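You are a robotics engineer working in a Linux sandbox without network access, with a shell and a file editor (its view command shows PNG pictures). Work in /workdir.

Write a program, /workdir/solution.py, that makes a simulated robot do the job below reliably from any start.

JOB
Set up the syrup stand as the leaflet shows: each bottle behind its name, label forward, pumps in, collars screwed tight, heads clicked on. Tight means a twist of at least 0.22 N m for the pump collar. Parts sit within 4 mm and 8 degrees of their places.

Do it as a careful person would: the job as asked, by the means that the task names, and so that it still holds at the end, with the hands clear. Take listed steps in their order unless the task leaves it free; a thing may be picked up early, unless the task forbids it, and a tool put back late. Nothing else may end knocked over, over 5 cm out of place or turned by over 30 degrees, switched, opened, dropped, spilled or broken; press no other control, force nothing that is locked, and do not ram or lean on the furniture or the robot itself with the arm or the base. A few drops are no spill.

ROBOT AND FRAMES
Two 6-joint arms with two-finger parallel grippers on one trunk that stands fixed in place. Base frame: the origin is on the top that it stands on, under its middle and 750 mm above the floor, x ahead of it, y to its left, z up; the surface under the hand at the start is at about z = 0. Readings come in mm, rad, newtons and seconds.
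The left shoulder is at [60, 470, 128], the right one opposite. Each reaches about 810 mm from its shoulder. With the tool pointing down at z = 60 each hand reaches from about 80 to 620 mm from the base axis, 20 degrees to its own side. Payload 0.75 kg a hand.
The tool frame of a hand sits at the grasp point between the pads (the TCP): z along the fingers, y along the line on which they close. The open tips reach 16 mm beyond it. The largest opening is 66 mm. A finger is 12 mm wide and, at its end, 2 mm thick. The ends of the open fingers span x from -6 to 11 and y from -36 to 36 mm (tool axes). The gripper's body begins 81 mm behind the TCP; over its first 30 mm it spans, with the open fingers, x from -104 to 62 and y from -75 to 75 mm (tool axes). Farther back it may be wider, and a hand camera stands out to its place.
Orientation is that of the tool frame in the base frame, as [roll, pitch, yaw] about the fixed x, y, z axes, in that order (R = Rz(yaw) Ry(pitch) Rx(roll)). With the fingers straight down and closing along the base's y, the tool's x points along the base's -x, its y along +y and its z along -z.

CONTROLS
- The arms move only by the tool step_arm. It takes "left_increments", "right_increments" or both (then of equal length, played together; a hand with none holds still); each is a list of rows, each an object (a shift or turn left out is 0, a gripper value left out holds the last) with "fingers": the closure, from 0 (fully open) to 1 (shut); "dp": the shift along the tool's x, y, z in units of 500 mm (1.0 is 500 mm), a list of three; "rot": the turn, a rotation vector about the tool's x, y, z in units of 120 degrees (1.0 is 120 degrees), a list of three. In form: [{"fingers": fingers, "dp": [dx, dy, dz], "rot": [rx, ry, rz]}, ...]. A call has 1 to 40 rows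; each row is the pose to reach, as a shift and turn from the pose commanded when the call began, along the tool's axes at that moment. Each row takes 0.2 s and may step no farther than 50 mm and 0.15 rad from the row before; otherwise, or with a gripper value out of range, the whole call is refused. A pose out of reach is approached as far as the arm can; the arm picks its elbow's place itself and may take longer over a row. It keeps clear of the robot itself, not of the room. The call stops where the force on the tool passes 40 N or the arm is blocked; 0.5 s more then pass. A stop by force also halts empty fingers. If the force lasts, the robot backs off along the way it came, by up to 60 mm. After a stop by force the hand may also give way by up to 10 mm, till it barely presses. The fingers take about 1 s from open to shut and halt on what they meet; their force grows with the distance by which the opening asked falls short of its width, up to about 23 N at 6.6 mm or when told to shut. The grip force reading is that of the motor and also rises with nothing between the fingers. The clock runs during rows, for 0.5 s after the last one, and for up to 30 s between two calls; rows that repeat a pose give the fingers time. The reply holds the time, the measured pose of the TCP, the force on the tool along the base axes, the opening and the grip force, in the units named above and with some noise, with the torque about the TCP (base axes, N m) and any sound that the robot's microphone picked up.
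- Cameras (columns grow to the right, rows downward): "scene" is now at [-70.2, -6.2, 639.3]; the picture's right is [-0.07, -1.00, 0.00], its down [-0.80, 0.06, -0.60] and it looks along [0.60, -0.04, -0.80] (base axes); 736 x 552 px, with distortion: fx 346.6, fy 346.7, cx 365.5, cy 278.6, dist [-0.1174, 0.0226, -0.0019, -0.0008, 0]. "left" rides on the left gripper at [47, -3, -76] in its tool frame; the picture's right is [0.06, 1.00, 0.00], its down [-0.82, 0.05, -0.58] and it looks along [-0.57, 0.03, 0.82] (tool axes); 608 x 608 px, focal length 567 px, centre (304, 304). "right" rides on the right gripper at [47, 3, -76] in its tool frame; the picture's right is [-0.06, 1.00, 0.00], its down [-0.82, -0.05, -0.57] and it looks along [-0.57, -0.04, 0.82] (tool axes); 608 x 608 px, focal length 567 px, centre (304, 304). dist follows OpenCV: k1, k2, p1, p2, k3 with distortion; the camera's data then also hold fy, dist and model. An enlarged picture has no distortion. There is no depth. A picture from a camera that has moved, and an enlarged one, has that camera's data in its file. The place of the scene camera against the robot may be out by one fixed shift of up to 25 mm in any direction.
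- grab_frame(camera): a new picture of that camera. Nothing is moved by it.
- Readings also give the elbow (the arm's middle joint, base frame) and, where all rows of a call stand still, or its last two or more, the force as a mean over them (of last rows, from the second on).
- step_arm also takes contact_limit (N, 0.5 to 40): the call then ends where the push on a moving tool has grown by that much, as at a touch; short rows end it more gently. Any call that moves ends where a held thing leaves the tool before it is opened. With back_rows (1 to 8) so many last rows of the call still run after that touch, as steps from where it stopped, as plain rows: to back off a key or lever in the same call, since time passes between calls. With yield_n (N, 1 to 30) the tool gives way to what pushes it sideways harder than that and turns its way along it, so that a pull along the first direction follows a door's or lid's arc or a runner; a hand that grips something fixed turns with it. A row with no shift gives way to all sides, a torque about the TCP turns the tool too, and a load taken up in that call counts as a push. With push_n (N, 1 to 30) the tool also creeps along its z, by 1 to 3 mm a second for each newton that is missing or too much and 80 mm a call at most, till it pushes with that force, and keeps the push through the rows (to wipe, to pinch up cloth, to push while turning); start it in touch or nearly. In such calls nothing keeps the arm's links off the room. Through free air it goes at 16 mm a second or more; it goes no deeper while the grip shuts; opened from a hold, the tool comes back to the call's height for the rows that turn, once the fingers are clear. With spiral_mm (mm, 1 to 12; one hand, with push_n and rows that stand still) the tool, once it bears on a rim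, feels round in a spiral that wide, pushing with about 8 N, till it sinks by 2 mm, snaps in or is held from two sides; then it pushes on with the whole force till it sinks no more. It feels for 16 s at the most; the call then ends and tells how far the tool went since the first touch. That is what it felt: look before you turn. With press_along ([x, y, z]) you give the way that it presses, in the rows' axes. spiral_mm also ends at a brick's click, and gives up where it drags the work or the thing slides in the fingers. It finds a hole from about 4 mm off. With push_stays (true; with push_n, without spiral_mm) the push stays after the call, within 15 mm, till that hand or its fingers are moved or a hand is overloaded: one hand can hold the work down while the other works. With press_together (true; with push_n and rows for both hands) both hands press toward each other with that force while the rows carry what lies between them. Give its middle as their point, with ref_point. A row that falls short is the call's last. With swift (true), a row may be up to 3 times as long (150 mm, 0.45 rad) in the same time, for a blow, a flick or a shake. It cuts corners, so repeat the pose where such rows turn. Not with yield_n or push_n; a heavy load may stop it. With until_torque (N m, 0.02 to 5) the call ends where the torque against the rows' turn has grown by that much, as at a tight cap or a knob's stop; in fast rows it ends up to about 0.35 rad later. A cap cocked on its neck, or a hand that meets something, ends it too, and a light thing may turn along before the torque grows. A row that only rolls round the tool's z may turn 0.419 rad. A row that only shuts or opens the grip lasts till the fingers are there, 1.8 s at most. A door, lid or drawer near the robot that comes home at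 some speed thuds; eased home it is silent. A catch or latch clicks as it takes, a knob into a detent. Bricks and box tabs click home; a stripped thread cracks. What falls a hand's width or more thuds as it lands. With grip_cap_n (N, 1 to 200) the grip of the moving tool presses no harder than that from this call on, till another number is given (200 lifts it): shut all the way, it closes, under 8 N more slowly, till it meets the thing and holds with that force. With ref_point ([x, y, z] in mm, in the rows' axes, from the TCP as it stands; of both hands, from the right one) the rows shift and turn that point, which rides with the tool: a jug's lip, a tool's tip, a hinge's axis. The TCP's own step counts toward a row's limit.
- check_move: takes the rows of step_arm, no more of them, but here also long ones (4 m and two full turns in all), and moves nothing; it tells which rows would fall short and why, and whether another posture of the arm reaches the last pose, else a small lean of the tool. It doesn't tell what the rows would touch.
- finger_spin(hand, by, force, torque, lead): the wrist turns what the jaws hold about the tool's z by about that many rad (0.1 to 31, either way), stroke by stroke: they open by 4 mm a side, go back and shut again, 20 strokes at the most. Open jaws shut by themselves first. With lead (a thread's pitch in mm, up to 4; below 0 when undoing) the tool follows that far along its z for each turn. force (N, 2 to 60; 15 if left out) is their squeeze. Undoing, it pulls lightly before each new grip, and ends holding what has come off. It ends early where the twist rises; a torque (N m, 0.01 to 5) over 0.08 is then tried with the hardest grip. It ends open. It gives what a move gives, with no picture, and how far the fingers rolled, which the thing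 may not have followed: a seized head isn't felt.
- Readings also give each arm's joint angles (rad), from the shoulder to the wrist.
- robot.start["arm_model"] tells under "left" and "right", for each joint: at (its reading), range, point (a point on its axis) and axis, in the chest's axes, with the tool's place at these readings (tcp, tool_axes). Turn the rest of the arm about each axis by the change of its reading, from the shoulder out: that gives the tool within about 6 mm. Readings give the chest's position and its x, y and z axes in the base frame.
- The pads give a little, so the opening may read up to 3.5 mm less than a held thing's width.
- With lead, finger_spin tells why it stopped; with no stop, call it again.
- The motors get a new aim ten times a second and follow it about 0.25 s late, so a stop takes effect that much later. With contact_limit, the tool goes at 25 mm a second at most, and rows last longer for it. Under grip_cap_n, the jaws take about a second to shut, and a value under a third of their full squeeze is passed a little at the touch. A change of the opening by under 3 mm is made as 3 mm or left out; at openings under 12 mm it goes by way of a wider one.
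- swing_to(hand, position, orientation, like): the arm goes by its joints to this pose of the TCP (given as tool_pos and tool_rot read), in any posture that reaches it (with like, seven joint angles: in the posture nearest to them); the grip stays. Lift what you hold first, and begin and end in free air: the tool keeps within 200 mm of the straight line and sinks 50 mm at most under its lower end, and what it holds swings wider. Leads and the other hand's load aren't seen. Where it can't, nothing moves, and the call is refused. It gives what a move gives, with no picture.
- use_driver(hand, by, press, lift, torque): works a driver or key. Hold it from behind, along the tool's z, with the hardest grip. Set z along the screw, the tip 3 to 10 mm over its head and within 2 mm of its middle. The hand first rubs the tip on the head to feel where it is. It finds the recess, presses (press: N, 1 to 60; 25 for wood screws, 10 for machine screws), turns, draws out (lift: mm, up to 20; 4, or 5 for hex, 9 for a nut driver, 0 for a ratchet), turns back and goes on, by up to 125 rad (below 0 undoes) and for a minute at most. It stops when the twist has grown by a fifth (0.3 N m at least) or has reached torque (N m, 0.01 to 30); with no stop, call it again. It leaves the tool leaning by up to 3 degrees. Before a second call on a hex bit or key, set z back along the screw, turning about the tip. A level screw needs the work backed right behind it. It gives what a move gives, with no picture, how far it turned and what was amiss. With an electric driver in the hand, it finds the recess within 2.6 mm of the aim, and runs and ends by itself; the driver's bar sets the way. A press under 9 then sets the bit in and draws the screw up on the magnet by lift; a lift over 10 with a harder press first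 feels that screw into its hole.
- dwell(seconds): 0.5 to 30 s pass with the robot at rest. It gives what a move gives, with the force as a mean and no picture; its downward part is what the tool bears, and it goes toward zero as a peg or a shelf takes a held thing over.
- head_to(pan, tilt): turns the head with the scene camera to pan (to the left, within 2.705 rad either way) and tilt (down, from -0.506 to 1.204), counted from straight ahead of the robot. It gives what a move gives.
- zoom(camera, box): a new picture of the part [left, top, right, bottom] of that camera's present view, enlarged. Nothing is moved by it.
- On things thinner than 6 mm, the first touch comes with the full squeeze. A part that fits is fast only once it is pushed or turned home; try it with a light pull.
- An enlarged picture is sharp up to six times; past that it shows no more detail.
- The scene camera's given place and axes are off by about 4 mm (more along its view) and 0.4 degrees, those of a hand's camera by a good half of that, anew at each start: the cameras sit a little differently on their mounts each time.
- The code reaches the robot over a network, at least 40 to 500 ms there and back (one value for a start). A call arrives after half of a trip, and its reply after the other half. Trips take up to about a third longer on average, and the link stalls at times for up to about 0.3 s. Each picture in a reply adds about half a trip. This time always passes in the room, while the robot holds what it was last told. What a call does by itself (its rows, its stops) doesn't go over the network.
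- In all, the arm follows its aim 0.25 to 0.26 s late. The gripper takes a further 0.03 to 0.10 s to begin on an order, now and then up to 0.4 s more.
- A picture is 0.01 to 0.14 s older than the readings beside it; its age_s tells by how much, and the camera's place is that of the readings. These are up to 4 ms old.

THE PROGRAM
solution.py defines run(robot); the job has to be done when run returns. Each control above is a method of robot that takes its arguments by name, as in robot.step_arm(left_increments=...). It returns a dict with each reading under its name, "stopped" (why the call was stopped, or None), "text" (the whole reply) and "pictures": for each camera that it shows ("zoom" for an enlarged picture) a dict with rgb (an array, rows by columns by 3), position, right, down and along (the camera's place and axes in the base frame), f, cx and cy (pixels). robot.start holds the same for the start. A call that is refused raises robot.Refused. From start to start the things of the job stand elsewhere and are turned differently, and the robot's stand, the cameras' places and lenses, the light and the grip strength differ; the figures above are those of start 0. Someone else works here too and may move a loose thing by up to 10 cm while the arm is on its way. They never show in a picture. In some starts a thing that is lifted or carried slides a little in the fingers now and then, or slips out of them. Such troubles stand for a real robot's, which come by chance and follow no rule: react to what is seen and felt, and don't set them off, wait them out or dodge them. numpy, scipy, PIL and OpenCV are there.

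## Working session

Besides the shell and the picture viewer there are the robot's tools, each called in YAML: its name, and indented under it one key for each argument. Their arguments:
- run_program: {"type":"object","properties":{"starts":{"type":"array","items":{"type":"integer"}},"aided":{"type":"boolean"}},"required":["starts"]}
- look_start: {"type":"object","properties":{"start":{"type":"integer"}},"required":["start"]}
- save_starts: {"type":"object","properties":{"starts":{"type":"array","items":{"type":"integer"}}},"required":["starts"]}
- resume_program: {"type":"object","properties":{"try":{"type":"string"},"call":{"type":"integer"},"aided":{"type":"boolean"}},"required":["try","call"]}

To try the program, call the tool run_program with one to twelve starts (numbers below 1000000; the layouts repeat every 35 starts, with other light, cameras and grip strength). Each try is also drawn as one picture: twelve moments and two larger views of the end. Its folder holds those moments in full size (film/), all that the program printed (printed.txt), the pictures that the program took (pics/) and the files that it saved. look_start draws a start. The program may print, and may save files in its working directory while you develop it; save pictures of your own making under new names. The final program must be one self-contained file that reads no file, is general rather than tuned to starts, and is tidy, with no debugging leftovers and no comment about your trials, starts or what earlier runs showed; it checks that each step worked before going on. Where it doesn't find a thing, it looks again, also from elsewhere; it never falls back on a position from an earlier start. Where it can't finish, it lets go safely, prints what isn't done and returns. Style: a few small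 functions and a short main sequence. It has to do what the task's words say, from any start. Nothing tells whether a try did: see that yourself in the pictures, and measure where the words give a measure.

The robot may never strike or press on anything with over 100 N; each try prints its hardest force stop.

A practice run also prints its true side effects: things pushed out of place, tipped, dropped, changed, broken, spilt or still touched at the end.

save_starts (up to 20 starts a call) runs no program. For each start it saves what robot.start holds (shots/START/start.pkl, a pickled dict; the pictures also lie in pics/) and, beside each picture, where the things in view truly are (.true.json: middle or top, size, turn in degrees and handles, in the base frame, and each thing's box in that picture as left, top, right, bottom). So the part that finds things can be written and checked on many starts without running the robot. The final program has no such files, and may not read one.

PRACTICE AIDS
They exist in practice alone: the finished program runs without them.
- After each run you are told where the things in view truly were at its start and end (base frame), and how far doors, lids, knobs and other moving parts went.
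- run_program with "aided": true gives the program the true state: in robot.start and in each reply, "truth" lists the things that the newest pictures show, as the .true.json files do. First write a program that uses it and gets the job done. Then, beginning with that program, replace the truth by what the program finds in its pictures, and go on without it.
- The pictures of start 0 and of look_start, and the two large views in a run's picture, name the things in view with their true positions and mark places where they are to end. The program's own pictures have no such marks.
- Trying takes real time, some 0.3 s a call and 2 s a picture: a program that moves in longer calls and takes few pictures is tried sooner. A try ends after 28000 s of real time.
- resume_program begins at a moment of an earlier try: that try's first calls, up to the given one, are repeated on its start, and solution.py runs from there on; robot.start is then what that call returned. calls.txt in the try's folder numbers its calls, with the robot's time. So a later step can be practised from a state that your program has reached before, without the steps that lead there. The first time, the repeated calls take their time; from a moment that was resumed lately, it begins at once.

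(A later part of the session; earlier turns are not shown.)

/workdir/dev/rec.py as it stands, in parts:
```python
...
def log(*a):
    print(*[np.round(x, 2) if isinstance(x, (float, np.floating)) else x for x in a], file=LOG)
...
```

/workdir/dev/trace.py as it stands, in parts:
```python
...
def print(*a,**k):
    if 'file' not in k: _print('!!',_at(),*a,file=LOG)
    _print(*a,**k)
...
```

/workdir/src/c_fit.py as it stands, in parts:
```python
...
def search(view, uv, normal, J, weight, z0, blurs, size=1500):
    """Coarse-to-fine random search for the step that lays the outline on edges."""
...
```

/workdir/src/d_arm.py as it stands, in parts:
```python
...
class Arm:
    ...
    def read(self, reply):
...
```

View /workdir/runs/036_start208/film.png

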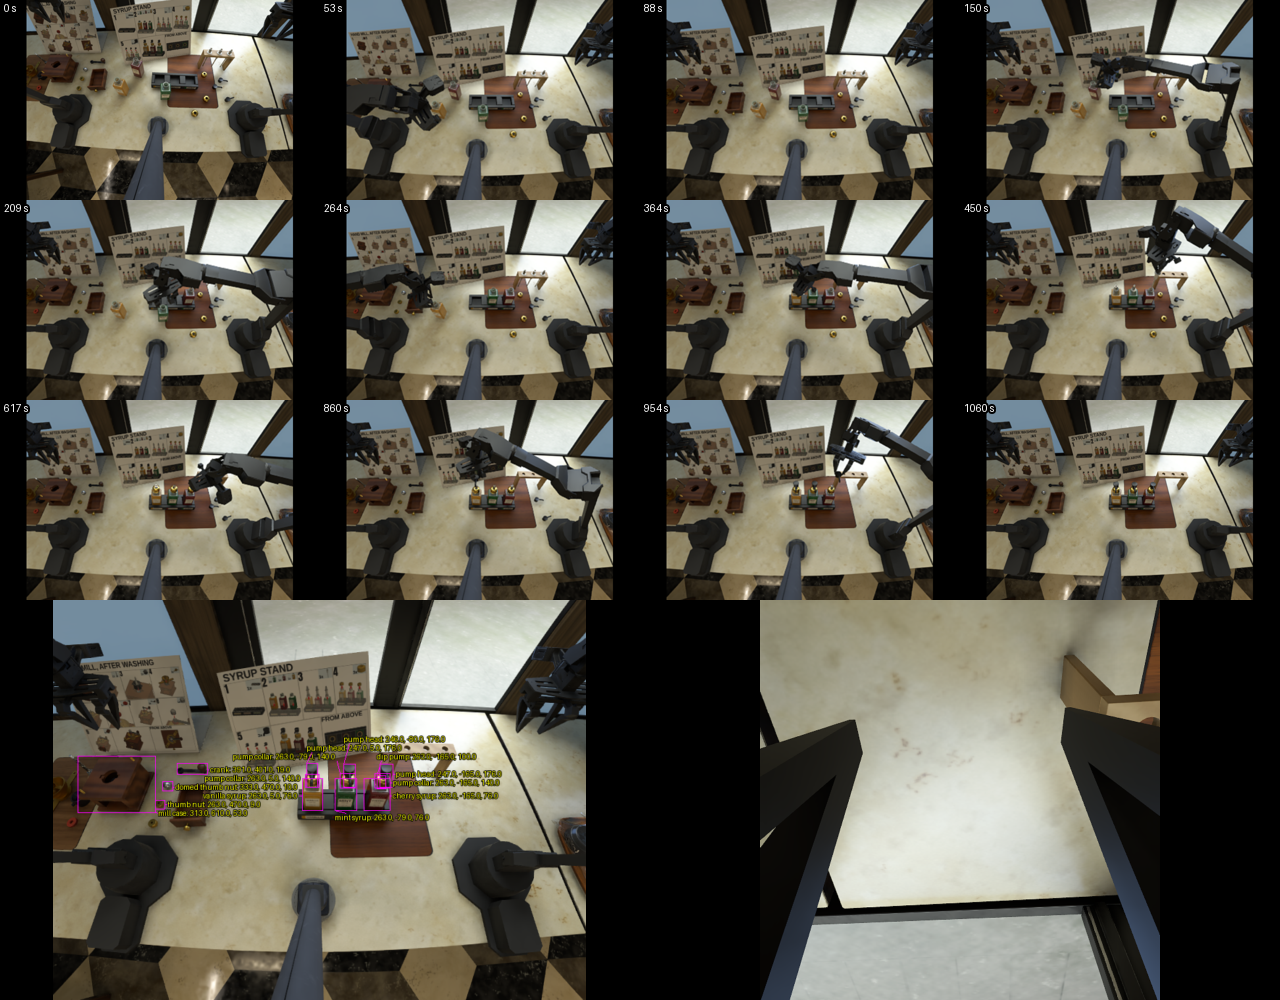

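```bash
cd /workdir; sed -n '/^10[3-9] /p' runs/036_start201/moves.txt | cut -c1-200; grep -n -B12 -A3 'slipped' runs/036_start205/log.txt | cut -c1-200; grep -v 'cal sup' runs/036_start222/log.txt | awk '/== .* pump in/{n++} n==2' | head -42 | cut -c1-210; ls runs/036_start201/ | grep -v '^o[0-9]' | head -20; ls runs/036_start201/pics | sed -n '40,70p' | tr '\n' ' '
```

```text
103 step_arm left 2 [318.7, 149.5, 123.8] [-0.7, 0.9, -3.8] [-0.06, -0.11, 0.03] 48.0 0.0 
104 step_arm left 2 [320.7, 150.2, 124.8] [2.7, -2.6, 0.4] [0.13, 0.09, -0.01] 26.7 33.5 
105 step_arm left 7 [318.7, 150.5, 160.3] [0.9, -1.6, -10.5] [-0.12, -0.27, -0.03] 26.7 33.3 
108 step_arm left 32 [300.0, 77.9, 186.9] [-2.7, 3.2, -2.3] [-0.12, -0.14, 0.06] 0.0 26.1 stopped in row 12 (left hand): the held thing left the tool; the commanded pose is now the measured one
109 step_arm left 2 [299.7, 78.3, 187.1] [-4.8, 5.2, -3.0] [-0.17, -0.13, 0.07] 40.0 0.0 
160-    #175 t309 read_faces S o064_bottle (301.5 243.9 -2.3 yaw 75 lean 0.0) moved [ 0.5  0.5 -1.5] [-0.  -0.  -4.6] sup 0.73 ERR [ 0.8  1.3 -2.3] yaw 90 TILT 0
161-   faces {90: 0.0, 180: 0.0}
162-   #176 t319 travel left (325.1 425.4 215.0 yaw -100 tilt 15)
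163-    #177 t319 read_faces H o065_bottle (301.0 240.9 -1.5 yaw 77 lean 0.0) moved [-0.  -2.5 -0.8] [-0.   0.  -3.2] sup 0.78 ERR [ 0.3 -1.7 -1.5] yaw 92 TILT 0
164-   faces {90: 0.0, 180: 0.0, 0: 0.0}
165-   #177 t319 PICK bottle (301.1 243.4 -0.7 yaw -10 lean 0.0) cost 4
166-   #179 t328 travel left (301.1 243.4 173.3 yaw 20 tilt 0)
167-    #180 t328 sight H o066_bottle (300.4 242.2 0.2 yaw -15 lean 0.0) moved [-0.7 -1.2  1. ] [-0.  0. -5.] sup 0.73 ERR [-0.4 -0.4  0.2] yaw -0 TILT 0
168-     #184 t333 creep 3  off [-0.6  0.2 -0. ] z/F 17.7/5 9.2/5 -0.0/3 lat 1.2 0.6 0.6
169-    #185 t333 sight H o067_bottle (300.3 242.3 -0.2 yaw -15 lean 0.0) moved [-0.   0.1 -0.4] [-0.   0.   0.1] sup 0.56 ERR [-0.4 -0.3 -0.2] yaw 0 TILT 0
170-     #185 t333 settle 0 [-0.6  0.   0.5]
171-      [187 step_arm t=337] stopped in row 7 (left hand): the held thing left the tool  
172:!! #187 t337 Trying again: a bottle has slipped from the fingers.
173-    #191 t344 track S o068_stand (271.8 -26.4 0.0 yaw -0 lean 0.0) moved [ 0. -0.  0.] [ 0. -0. -0.] sup 0.92 
174-    #192 t344 track S o069_rack (391.4 -256.6 -0.6 yaw -0 lean 0.0) moved [-0.5  0.2 -0. ] [ 0. -0. -0.] sup 0.74 
175-== #194 t344 bottle in 85
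== #236 t429 pump in 0
   #236 t429 PICK pump (379.0 -316.0 123.2 yaw 0 lean 0.0) cost 44
   #238 t437 travel right (383.7 -324.1 192.0 yaw 120 tilt 10)
    #239 t437 sight H o096_pump (377.0 -315.7 123.3 yaw 0 lean 0.0) moved [-2.   0.4  0.1] [ 0. -0.  0.] sup 0.79 ERR [-1.  -0.  -0.7] yaw 0 TILT 0
     #243 t442 creep 3  off [-0.3  0.1  0.7] z/F 17.7/4 7.9/4 0.7/3 lat 3.0 0.8 0.3
    #244 t442 sight H o097_pump (377.2 -315.8 123.6 yaw 0 lean 0.0) moved [ 0.2 -0.2  0.3] [-0. -0.  0.] sup 0.75 ERR [-0.8 -0.2 -0.4] yaw 0 TILT 0
     #247 t446 settle 3 [0.4 0.1 0.5]
    #250 t450 gauge H o098_pump (377.5 -317.2 262.1 yaw 0 lean 0.8) moved [ 0.8 -0.3 -0.9] [-0.6 -0.5 -0. ] sup 0.75 ERR [-0.9 -1.   0.1] yaw 0 TILT 0
    #250 t450 gauge H o099_pump (377.5 -317.1 261.8 yaw 0 lean 1.1) moved [ 0.7 -0.1 -1.2] [-0.8 -0.6 -0. ] sup 0.74 ERR [-0.9 -1.  -0.2] yaw 0 TILT 0
   #250 t450 PICKED pump right open 11.6 grip pt [ 0.6 -0.5 10. ]
   #251 t455 travel right (255.2 -81.4 307.9 yaw 75 tilt 11)
    #252 t455 track S o100_stand (258.0 -85.6 0.0 yaw -0 lean 0.0) moved [0.1 0.  0. ] [-0. -0. -0.] sup 0.89 
    #253 t455 gauge H o101_pump (255.1 -78.5 280.5 yaw -45 lean 0.3) moved [ 0.2  0.6 -1. ] [-0.2 -0.   0. ] sup 0.77 ERR [-0.  -1.1 -1.5] yaw 0 TILT 1
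    #253 t455 gauge H o102_pump (255.1 -78.4 280.2 yaw -45 lean 0.7) moved [ 0.2  0.7 -1.3] [-0.5 -0.2  0. ] sup 0.76 ERR [-0.1 -1.2 -1.8] yaw 0 TILT 1
    #253 t455 take_aim H o103_bottle (260.0 -78.9 10.5 yaw 179 lean 0.0) moved [3.9 1.3 0.5] [-0.   0.  -0.1] sup 0.71 ERR [3.  6.7 0.5] yaw -1 TILT 0
    #256 t458 gauge H o104_pump (259.4 -78.1 277.6 yaw -45 lean 0.3) moved [ 0.   0.1 -0.3] [-0.2 -0.1 -0. ] sup 0.77 ERR [ 0.2 -0.6 -1.4] yaw 0 TILT 1
    #256 t458 gauge H o105_pump (259.4 -78.0 277.5 yaw -45 lean 0.3) moved [ 0.1  0.1 -0.4] [-0.3 -0.2  0. ] sup 0.76 ERR [ 0.2 -0.6 -1.5] yaw 0 TILT 1
     #256 t458 settle 0 [-0.5  0.9 -0.9]
     #260 t464 creep 4  off [ -1.3  -0.6 119.4] z/F 128.9/1 119.4/2 119.3/10 119.4/-2 lat 1.1 1.5 1.4 1.4
    #261 t464 gauge H o106_pump (258.1 -78.8 258.0 yaw -45 lean 1.3) moved [-0.   0.  -0.1] [-0.2 -0.1  0. ] sup 0.73 ERR [-0.3 -0.4 -2. ] yaw 0 TILT 3
    #261 t464 gauge H o107_pump (258.1 -78.7 258.0 yaw -45 lean 1.2) moved [ 0.   0.  -0.1] [-0.2 -0.1  0. ] sup 0.73 ERR [-0.3 -0.4 -2. ] yaw 0 TILT 3
   #263 t467 travel right (254.9 -82.3 309.2 yaw 75 tilt 11)
    #264 t467 track S o108_stand (258.0 -85.6 0.0 yaw -0 lean 0.0) moved [ 0.1 -0.   0. ] [-0. -0. -0.] sup 0.89 
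    #265 t467 gauge H o109_pump (256.2 -78.2 281.6 yaw -45 lean 0.5) moved [-0.  -0.   0.1] [0.1 0.1 0. ] sup 0.65 ERR [ 0.2 -0.3 -1.4] yaw 0 TILT 2
    #265 t467 gauge H o110_pump (256.1 -78.3 281.7 yaw -45 lean 0.6) moved [-0.1 -0.   0.2] [0.2 0.2 0. ] sup 0.66 ERR [ 0.2 -0.2 -1.3] yaw 0 TILT 2
    #265 t467 take_aim H o111_bottle (256.1 -80.3 10.0 yaw 179 lean 0.0) moved [-0.  0.  0.] [0. 0. 0.] sup 0.00 ERR [-0.9  5.3 -0. ] yaw -1 TILT 0
    #268 t471 gauge H o112_pump (255.1 -80.2 277.8 yaw -45 lean 0.4) moved [ 0.   0.  -0.2] [-0.3 -0.2 -0. ] sup 0.71 ERR [ 0.  -0.8 -2.2] yaw 0 TILT 1
    #268 t471 gauge H o113_pump (255.2 -80.1 277.6 yaw -45 lean 0.6) moved [ 0.1  0.1 -0.3] [-0.4 -0.2 -0. ] sup 0.70 ERR [ 0.  -0.8 -2.4] yaw 0 TILT 1
     #268 t471 settle 0 [-0.8  0.3 -0.2]
     #273 t478 creep 5  off [ -0.6   3.  114.8] z/F 129.1/2 120.4/2 119.5/8 114.7/22 114.8/11 lat 1.4 1.3 2.6 2.6 3.1
    #274 t478 gauge H o114_pump (254.6 -76.8 257.8 yaw -45 lean 1.2) moved [-0.2 -0.6  4.9] [-2.3 -1.4 -0. ] sup 0.77 ERR [-0.6 -0.1 -2.2] yaw 0 TILT 1
    #274 t478 gauge H o115_pump (254.5 -77.0 258.1 yaw -45 lean 1.3) moved [-0.2 -0.8  5.1] [-2.4 -1.4 -0. ] sup 0.79 ERR [-0.6 -0.3 -1.9] yaw 0 TILT 1
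   #276 t482 travel right (254.7 -82.9 304.3 yaw 75 tilt 14)
    #277 t482 track S o116_stand (258.0 -85.7 0.0 yaw -0 lean 0.0) moved [ 0.1 -0.   0. ] [-0. -0. -0.] sup 0.90 ERR [ 0.1 -0.   0. ] yaw 180 TILT 0
    #278 t482 gauge H o117_pump (257.9 -80.2 282.0 yaw -46 lean 1.9) moved [0.1 0.2 0.2] [ 1.5  0.6 -0.1] sup 0.76 ERR [-0.3 -0.5 -1.9] yaw 0 TILT 3
    #278 t482 gauge H o118_pump (257.8 -80.5 282.5 yaw -45 lean 2.3) moved [ 0.  -0.   0.6] [ 1.8  0.8 -0. ] sup 0.71 ERR [-0.3 -0.4 -1.5] yaw 0 TILT 3
    #278 t482 take_aim H o119_bottle (256.1 -80.3 10.0 yaw 179 lean 0.0) moved [-0.  0.  0.] [0. 0. 0.] sup 0.00 ERR [-0.9  5.3 -0. ] yaw -1 TILT 0
    #281 t485 gauge H o120_pump (254.1 -80.0 277.5 yaw -45 lean 0.1) moved [-0.  -0.2  0.3] [0.2 0.1 0. ] sup 0.77 ERR [ 0.1 -0.4 -1.5] yaw 0 TILT 1
    #281 t485 gauge H o121_pump (254.1 -80.1 277.7 yaw -45 lean 0.2) moved [-0.1 -0.3  0.4] [0.3 0.2 0. ] sup 0.79 ERR [ 0.1 -0.4 -1.3] yaw 0 TILT 1
     #283 t488 settle 2 [-1.   0.6  0.7]
     #288 t494 creep 5  off [ -0.4   3.1 119. ] z/F 130.8/1 121.8/1 120.1/6 118.7/26 119.0/9 lat 1.3 1.3 2.3 2.3 3.1
    #289 t494 gauge H o122_pump (254.9 -77.4 258.4 yaw -45 lean 0.8) moved [-0.2 -0.5  1.2] [-2.  -1.1  0. ] sup 0.72 ERR [-0.3 -1.3 -1.6] yaw 0 TILT 1
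calls.txt
film
film.png
log.txt
moves.txt
pics
printed.txt
solution.py
state0038.pkl
state0085.pkl
state0115.pkl
state0193.pkl
state0252.pkl
state0326.pkl
state0402.pkl
truth.txt
044_right.png 047_zoom.json 047_zoom.png 048_zoom.json 048_zoom.png 049_zoom.json 049_zoom.png 050_zoom.json 050_zoom.png 051_zoom.json 051_zoom.png 055_right.json 055_right.png 061_right.json 061_right.png 064_right.json 064_right.png 065_zoom.json 065_zoom.png 068_zoom.json 068_zoom.png 069_right.json 069_right.png 070_zoom.json 070_zoom.png 073_right.json 073_right.png 074_zoom.json 074_zoom.png 091_right.json 091_right.png 
```

View /workdir/runs/036_start201/film.png

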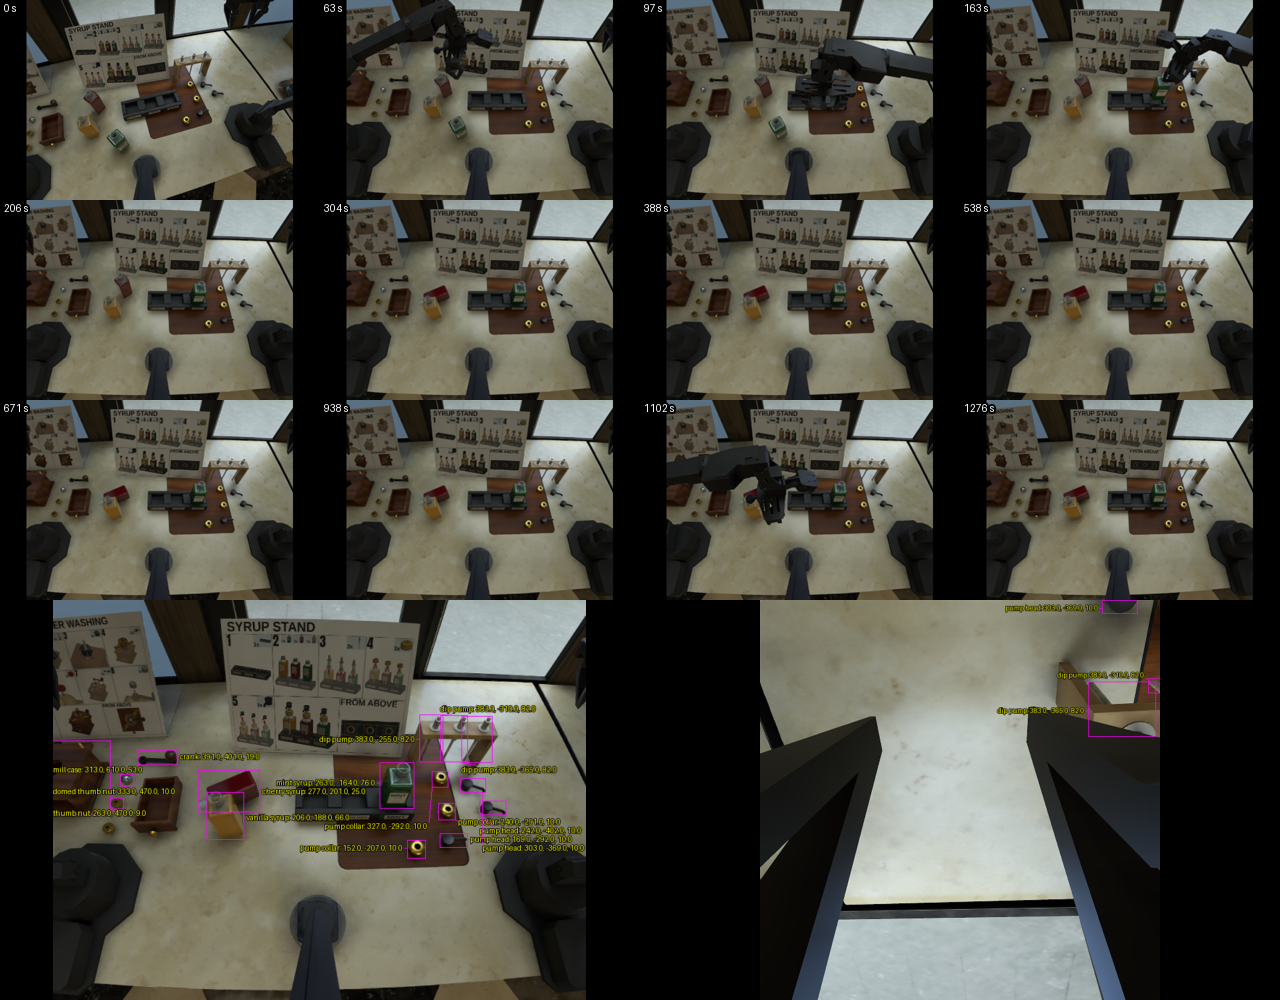

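```bash
cd /workdir; grep -v 'cal sup' runs/036_start222/log.txt | awk '/== .* bottle in/{n++} n==2' | tail -14 | cut -c1-210; echo; grep -n -B9 -A1 'met something' runs/036_start200/log.txt | cut -c1-210;  grep -n -A12 'met something' runs/036_start200/log.txt | tail -10| cut -c1-210; grep -h "FOUND head" runs/036_start200/log.txt
```

```text
    #113 t248 gauge S o045_bottle (254.6 -86.9 49.3 yaw -180 lean 0.4) moved [-1.2 -0.6 -1.3] [-0.   0.4  0.8] sup 0.74 ERR [-0.7  0.5 -1.7] yaw 0 TILT 1
    #113 t248 gauge H o046_bottle (256.9 -86.3 50.6 yaw 180 lean 0.7) moved [2.7 0.5 0.7] [ 0.1  0.3 -0.6] sup 0.59 ERR [ 1.2  1.2 -0.4] yaw -0 TILT 1
    #113 t248 gauge H o047_bottle (256.9 -86.4 50.7 yaw 180 lean 0.6) moved [2.6 0.5 0.7] [ 0.1  0.3 -0.6] sup 0.60 ERR [ 1.2  1.2 -0.4] yaw -0 TILT 1
     #116 t252 settle 3 [-0.1 -0.7  0.6]
     #129 t266 creep 13  off [ 1.1 -1.8  4.2] z/F 23.0/-4 21.0/-3 19.9/-7 17.1/-5 13.3/-1 8.6/-2 5.9/0 4.2/6 4.2/7 lat 1.9 1.7 1.5 2.1 2.1
    #131 t266 gauge S o048_bottle (256.7 -85.9 10.3 yaw -179 lean 1.7) moved [-2.3  4.4 -0.6] [-2.5 -0.4  1.6] sup 0.71 ERR [-1.1  0.8 -0.7] yaw 1 TILT 2
    #131 t266 gauge S o049_bottle (255.5 -85.0 10.0 yaw -179 lean 2.6) moved [-3.5  5.2 -0.9] [-3.3 -1.1  1. ] sup 0.69 ERR [-1.4  0.8 -1.1] yaw 1 TILT 2
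    #131 t266 gauge H o050_bottle (258.5 -85.1 10.7 yaw -179 lean 1.7) moved [1.7 0.7 0.4] [0. 0. 0.] sup 0.57 ERR [ 0.7  1.5 -0.3] yaw 1 TILT 2
    #131 t266 gauge H o051_bottle (258.0 -85.0 10.8 yaw -178 lean 1.8) moved [1.3 0.9 0.5] [-0.  -0.3  0.3] sup 0.56 ERR [ 0.5  1.7 -0.2] yaw 2 TILT 2
    #135 t272 sight H o052_bottle (256.1 -80.3 10.4 yaw 179 lean 1.9) moved [-1.9  5.3  0.4] [-1.6 -1.1 -0.7] sup 0.72 ERR [0.4 3.5 0.4] yaw -1 TILT 0
    #137 t280 track S o053_stand (258.0 -85.6 0.0 yaw -0 lean 0.0) moved [0.1 0.  0. ] [-0. -0.  0.] sup 0.88 
    #138 t280 track S o054_rack (378.1 -316.3 -0.8 yaw -0 lean 0.0) moved [-0.8 -0.3 -0. ] [-0.  -0.  -0.1] sup 0.77 
    #141 t280 read_faces S o055_bottle (255.8 -85.3 10.4 yaw -179 lean 0.0) moved [-0.2 -5.   0.4] [-0.   0.   1.8] sup 0.75 ERR [-1.1  0.4  0.4] yaw 1 TILT 0
   faces {0: 1.0}

422-    #564 t1102 gauge H o191_head (257.2 -59.1 172.0 yaw -180 lean 0.2) moved [-0.   0.  -0.1] [-0.  -0.1  0. ] sup 0.84 ERR [-0.7 -0.8  1.1] yaw -1 TILT 0
423-    #568 t1110 sight H o192_head (257.6 -59.1 171.2 yaw -179 lean 0.3) moved [ 0.4 -0.1  0.4] [-0.2 -0.1  0.4] sup 0.85 ERR [-0.3 -0.9  0.3] yaw -0 TILT 0
424-== #568 t1110 head on 0
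425-   #568 t1110 PICK head (195.8 -430.8 -0.4 yaw -114 lean 0.0) cost 16
426-   #570 t1120 travel right (201.1 -423.1 64.9 yaw 56 tilt 10)
427-    #571 t1120 sight H o193_head (195.1 -428.7 -0.8 yaw -112 lean 0.0) moved [-0.7  2.2 -0.4] [ 0.  -0.   2.3] sup 0.92 ERR [ 0.5  0.5 -0.8] yaw -0 TILT 0
428-      [574 step_arm t=1126] right hand out of reach, approached as far as the arm can: row 2 (row 2: the arm would meet the robot's body; short by 5.0 mm and 0.0 rad)  
429-      [575 step_arm t=1127] right hand out of reach, approached as far as the arm can: row 1 (row 1: the arm would meet the robot's body; short by 3.0 mm and 0.0 rad)  
430-     #575 t1127 creep 3  off [ 1.5  1.9 15.3] z/F 18.7/3 15.4/4 15.3/4 lat 3.9 2.6 2.4
431:!! #575 t1127 Trying again: the fingers met something on their way to a head.
432-    #579 t1136 track S o194_stand (257.5 -143.4 -0.0 yaw 0 lean 0.0) moved [ 0.1  0.  -0. ] [-0.  0. -0.] sup 0.93 
433-== #581 t1136 head on 0
434-   #581 t1136 PICK head (149.5 -370.7 -0.1 yaw 169 lean 0.0) cost 23
435-   #583 t1147 travel right (158.7 -369.2 65.3 yaw 9 tilt 10)
436-    #584 t1147 sight H o195_head (149.1 -370.0 0.1 yaw 170 lean 0.0) moved [-0.3  0.7  0.2] [-0.   0.   0.6] sup 0.94 ERR [ 0.5 -0.6  0.1] yaw 1 TILT 0
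437-      [586 step_arm t=1151] right hand out of reach, approached as far as the arm can: row 1 (row 1: the arm would meet the robot's body; short by 3.0 mm and 0.0 rad)  
438-      [587 step_arm t=1153] right hand out of reach, approached as far as the arm can: row 1 (row 1: the arm would meet the robot's body; short by 4.0 mm and 0.0 rad)  
439-      [588 step_arm t=1154] right hand out of reach, approached as far as the arm can: row 1 (row 1: the arm would meet the robot's body; short by 3.0 mm and 0.0 rad)  
440-     #588 t1154 creep 3  off [ 4.7  3.1 24.6] z/F 25.0/4 24.7/3 24.6/3 lat 6.0 5.8 5.7
441:!! #588 t1154 Trying again: the fingers met something on their way to a head.
442-    #592 t1162 track S o196_stand (257.5 -143.4 -0.0 yaw 0 lean 0.0) moved [ 0.1  0.  -0. ] [-0.  0. -0.] sup 0.92 
444-   #594 t1162 PICK head (195.1 -428.7 -0.8 yaw -112 lean 0.0) cost 58
445-   #596 t1173 travel right (203.9 -425.8 64.5 yaw 18 tilt 10)
446-    #597 t1173 sight H o197_head (195.1 -429.0 -0.5 yaw -112 lean 0.0) moved [-0.  -0.3  0.3] [ 0.   0.  -0.3] sup 0.89 ERR [ 0.4  0.2 -0.5] yaw -0 TILT 0
447-     #601 t1181 creep 3  off [-0.4 -0.1  0.1] z/F 18.2/5 8.8/5 0.1/3 lat 3.9 1.8 0.4
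448-    #602 t1181 sight H o198_head (194.9 -429.1 0.1 yaw -113 lean 0.0) moved [-0.2 -0.1  0.6] [ 0.   0.  -0.6] sup 0.81 ERR [0.1 0.2 0.1] yaw -1 TILT 0
449-     #602 t1181 settle 0 [-0.3  0.  -0.7]
450-    #605 t1186 gauge H o199_head (196.2 -429.8 41.0 yaw -126 lean 0.3) moved [-0.9 -1.1 -0.1] [ 0.1 -0.4 -3.6] sup 0.78 ERR [-0.1 -0.6 -0. ] yaw -0 TILT 0
451-    #605 t1186 gauge H o200_head (196.1 -429.8 41.1 yaw -126 lean 0.3) moved [-0.9 -1.2  0. ] [ 0.1 -0.5 -3.6] sup 0.80 ERR [-0.1 -0.6  0.2] yaw -0 TILT 0
452-   #605 t1186 PICKED head right open 23.1 grip pt [ 0.9 -0.8  8.2]
453-   #606 t1193 travel right (277.2 -159.2 231.4 yaw -36 tilt 9)
#8 t6 FOUND head [('(149.5 -370.7 -0.1 yaw 169 lean 0.0)', 0.81, 0), ('(195.8 -430.8 -0.4 yaw -114 lean 0.0)', 0.8, 0), ('(239.6 -382.6 -0.0 yaw 1 lean 0.0)', 0.79, 0)]
```

```bash
cd /workdir; cat > tmp/bstat.py <<'E'
import glob,re,numpy as np
np.set_printoptions(suppress=True,precision=1,linewidth=200)
A=[];B=[];C=[]
for d in sorted(glob.glob('runs/029*')+glob.glob('runs/033*')+glob.glob('runs/035*')+glob.glob('runs/036*')):
    L=open(d+'/log.txt').read().split('\n')
    for i,l in enumerate(L):
        m=re.search(r'(\w+) ([SH]) o\d+_(\w+) \((\S+) (\S+) (\S+) .*moved \[(.*?)\].*sup (\S+) ERR \[(.*?)\]',l)
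        if not m: continue
        who,cam,kind=m.group(1,2,3); z=float(m.group(6)); err=np.array(m.group(9).split(),float); mv=np.array(m.group(7).split(),float); sup=float(m.group(8))
        if kind=='bottle' and 6<z<14:
            if who=='sight': A.append(np.r_[err,sup])
            if who=='read_faces' and cam=='S': B.append(np.r_[err,sup])
            if who=='take_aim': C.append(np.r_[err,sup,mv])
for n,a in (('sight',A),('scene',B),('aim',C)):
    a=np.array(a); e=np.hypot(a[:,0],a[:,1]); print(n,len(a),np.percentile(e,[50,90,97,100]),'sup',np.percentile(a[:,3]*100,[0,10,50,90]))
a=np.array(C); k=a[:,3]>.68; print(k.sum(),'aim used: err',np.percentile(np.hypot(a[k,0],a[k,1]),[50,90,97,100]))
E
python3 tmp/bstat.py
```

```text
sight 126 [1.4 2.7 3.3 4.2] sup [53. 64. 72. 80.]
scene 126 [1.7 2.5 3.  3.5] sup [57. 64. 71. 76.]
aim 127 [1.3 3.4 7.5 9.4] sup [ 0.  0.  0. 84.]
49 aim used: err [0.9 1.4 4.8 8.7]
```

```bash
cd /workdir; cat dev/resume.py; cat dev/st.py; cat tmp/x_drop.py; ls runs/036_start201/pics | grep png | tr '\n' ' ' | cut -c1-2500
```

```text
"""usage: resume.py runs/xxx call  -> builds solution.py that goes on from that call"""
import sys,base64,glob
s=''.join(open(f).read() for f in sorted(glob.glob('src/*.py'))+['dev/rec.py','dev/trace.py'])
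b=base64.b64encode(open('%s/state%04d.pkl'%(sys.argv[1],int(sys.argv[2])),'rb').read()).decode()
s+='''
import base64,types
def _run(robot):
    S=pickle.loads(base64.b64decode(%r)); robot.n=%d
    c=Cell.__new__(Cell); c.robot=robot; c.arms=[]; r=robot.dwell(seconds=0.5)
    for name,v in zip(('left','right'),S['arms']):
        a=Arm.__new__(Arm); a.robot,a.name=robot,name; a.shoulder,a.error,a.spread,a.way,a.mount,a.friction=v; a.load=a.held=a.origin=a.goal=None; a.read(r); c.arms.append(a)
    K={k.name:k for k in _KINDS}; c.things=[Thing(K[t[0]],*t[1:]) for t in S['things']]
    c.slots=[Slot(y,h,[c.things[i] for i in p],d) for y,h,p,d in S['slots']]; c.sunk=S['sunk']; c.stand=c.things[S['stand']]; c.rack=c.things[S['rack']]; c.mistaken=[]; _OFF[0]=S['off']
    v=View.__new__(View); v.f,v.centre,v.pose,sh=S['scene']; v.rgb=np.zeros(sh,np.uint8); c.scene=v
    _go(c)
def _go(c):
    work(c); c.park()
'''%(b,int(sys.argv[2]))
if len(sys.argv)>3: s+=open(sys.argv[3]).read()
open('solution.py','w').write(s)
import glob,pickle,sys,time,types
exec(''.join(open(f).read() for f in sorted(glob.glob('src/*.py'))))
np.set_printoptions(suppress=True,precision=1,linewidth=200)
KINDS={k.name:k for k in (STAND,RACK,LEAFLET,BOTTLE,PUMP,COLLAR,HEAD,ARM_BASE,MAST)}
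def state(f):
    S=pickle.load(open(f,'rb')); c=Cell.__new__(Cell); c.arms=[]
    for name,v in zip(('left','right'),S['arms']):
        a=Arm.__new__(Arm); a.name=name; a.shoulder,a.error,a.spread,a.way,a.mount,a.friction=v; a.load=a.held=a.origin=a.goal=None; a.opening=66
        a.q=a.joints(hand_pose([320,np.sign(a.shoulder[1])*480,280],0)); c.arms.append(a)
    c.things=[Thing(KINDS[t[0]],*t[1:]) for t in S['things']]
    c.slots=[Slot(y,h,[c.things[i] for i in p],d) for y,h,p,d in S['slots']]; c.sunk=S['sunk']; c.stand=c.things[S['stand']]; c.rack=c.things[S['rack']]; c.mistaken=[]
    return c
def gaps(c,arm,poses):
    balls=hand_balls(arm.opening); out=[]
    for B in (balls,np.pad(apply(arm.held, arm.load.kind.shape.sparse), ((0, 0), (0, 1)))) if arm.load else (balls,):
        out.append((c.gaps(apply(poses,B[:,:3]),arm.load)-B[:,3]).min(1))
    return np.array(out).T
Arm.feel_round=lambda arm:None
def _go(c):
    slot=c.slots[2]; thing=easiest(c,COLLAR,slot); goal0=c.seat(slot,COLLAR.seat); base=slot.parts[-1]; goal0[:2,3]=base.pose[:2,3]
    for d in ((0,0),(2.5,0),(0,2.),(-2.5,0),(0,-2.5),(1.5,1.5),(2.5,-2),(-2,2),(-2,-2)):
        arm=pick(c,thing,goal0)
        turns = np.array([upright(yaw=yaw) for yaw in YAWS])
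        goal = goal0 @ turns[np.argmin(c.site_cost(arm, COLLAR, goal0, turns @ inv(arm.held)))]
        for k in range(3):
            aim=upright(*(np.array(d)*(1-0.3*k)))@take_aim(c,arm,goal,base)
            short=lower(c,arm,aim,3); log('RESULT',d,k,short)
            if short<22: break
            arm.move(raised(arm.tool(), max(72 - short, 10)), 15)
        thing.pose=arm.tool()@arm.held; arm.load=None
        r=arm.grip(39); c.robot.dwell(seconds=1)
        v=arm.look()
        res=[c.locate(v,Thing(COLLAR,P),(2,2,4,4,4,1)) for P in ()]
        here=thing.pose
        for P in (here,raised(aim,3.5)):
            thing.pose=P; res.append(c.locate(v,thing,(2,2,4,4,4,1)))
        thing.pose=max(res,key=lambda r:r[1])[0]
        log('DROPPED',d,'short %.1f'%short,'now %.1f'%(thing.pose-aim)[2,3],[round(float(r[1]),2) for r in res],'heard' in r['text'])
        arm.grip(52); arm.move(arm.tool() @ upright(z=-HOVER), 15); thing.tried=[]
        thing.pose=upright(*thing.pose[:3,3],yaw_of(thing.pose))
000_left.png 000_right.png 000_scene.png 003_scene.png 004_zoom.png 005_zoom.png 007_zoom.png 009_zoom.png 012_left.png 014_left.png 017_left.png 019_left.png 022_left.png 025_left.png 031_right.png 034_right.png 036_right.png 039_right.png 041_right.png 044_right.png 047_zoom.png 048_zoom.png 049_zoom.png 050_zoom.png 051_zoom.png 055_right.png 061_right.png 064_right.png 065_zoom.png 068_zoom.png 069_right.png 070_zoom.png 073_right.png 074_zoom.png 091_right.png 092_zoom.png 096_right.png 099_zoom.png 100_zoom.png 101_zoom.png 102_zoom.png 103_zoom.png 104_zoom.png 106_left.png 110_right.png 117_left.png 122_left.png 127_left.png 128_zoom.png 134_zoom.png 135_zoom.png 136_zoom.png 137_zoom.png 140_right.png 142_right.png 144_right.png 148_left.png 150_left.png 152_left.png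 156_right.png 158_right.png 162_left.png 165_right.png 167_right.png 171_left.png 173_left.png 176_right.png 180_left.png 182_left.png 184_left.png 188_right.png 191_left.png 195_right.png 198_left.png 202_right.png 204_right.png 207_left.png 211_right.png 213_right.png 216_left.png 218_left.png 221_left.png 223_zoom.png 224_zoom.png 225_zoom.png 226_zoom.png 228_right.png 230_right.png 232_right.png 236_left.png 238_left.png 241_right.png 243_right.png 247_left.png 250_right.png 253_left.png 257_right.png 259_right.png 260_zoom.png 262_right.png 264_right.png 267_left.png 271_right.png 275_right.png 280_right.png 287_zoom.png 288_zoom.png 289_zoom.png 290_zoom.png 292_right.png 294_right.png 296_right.png 299_left.png 303_right.png 306_left.png 309_right.png 311_right.png 313_right.png 317_left.png 320_right.png 322_right.png 325_left.png 327_left.png 330_left.png 333_right.png 335_right.png 337_right.png 340_left.png 344_right.png 347_left.png 349_left.png 351_left.png 354_right.png 356_right.png 358_right.png 362_left.png 364_left.png 366_zoom.png 367_zoom.png 368_zoom.png 369_zoom.png 371_right.png 373_right.png 375_right.png 378_left.png 381_right.png 385_left.png 388_right.png 390_right.png 392_right.png 395_left.png 398_right.png 400_right.png 404_left.png 406_left.png 408_left.png 410_left.png 413_right.png 416_left.png 419_right.png 422_right.png 425_left.png 428_right.png 431_left.png 433_left.png 436_right.png 438_right.png 441_right.png 444_left.png 446_zoom.png 447_zoom.png 448_zoom.png 449_zoom.png 451_right.png 453_right.png 455_right.png 458_left.png 461_right.png 465_left.png 468_right.png 470_right.png 472_right.png 475_left.png 478_right.png 480_right.png 484_left.p
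```

```bash
cd /workdir; python3 - <<'E'
import cv2,numpy as np
ims=[cv2.imread(f'runs/036_start201/pics/{n}.png') for n in ('136_zoom','148_left','150_left','152_left','180_left','191_left')]
ims=[cv2.resize(i,(520,520)) for i in ims]
cv2.imwrite('tmp/a.png',(255*(np.vstack([np.hstack(ims[:3]),np.hstack(ims[3:])])/255.)**.7).astype(np.uint8))
E
```

```text
(no output)
```

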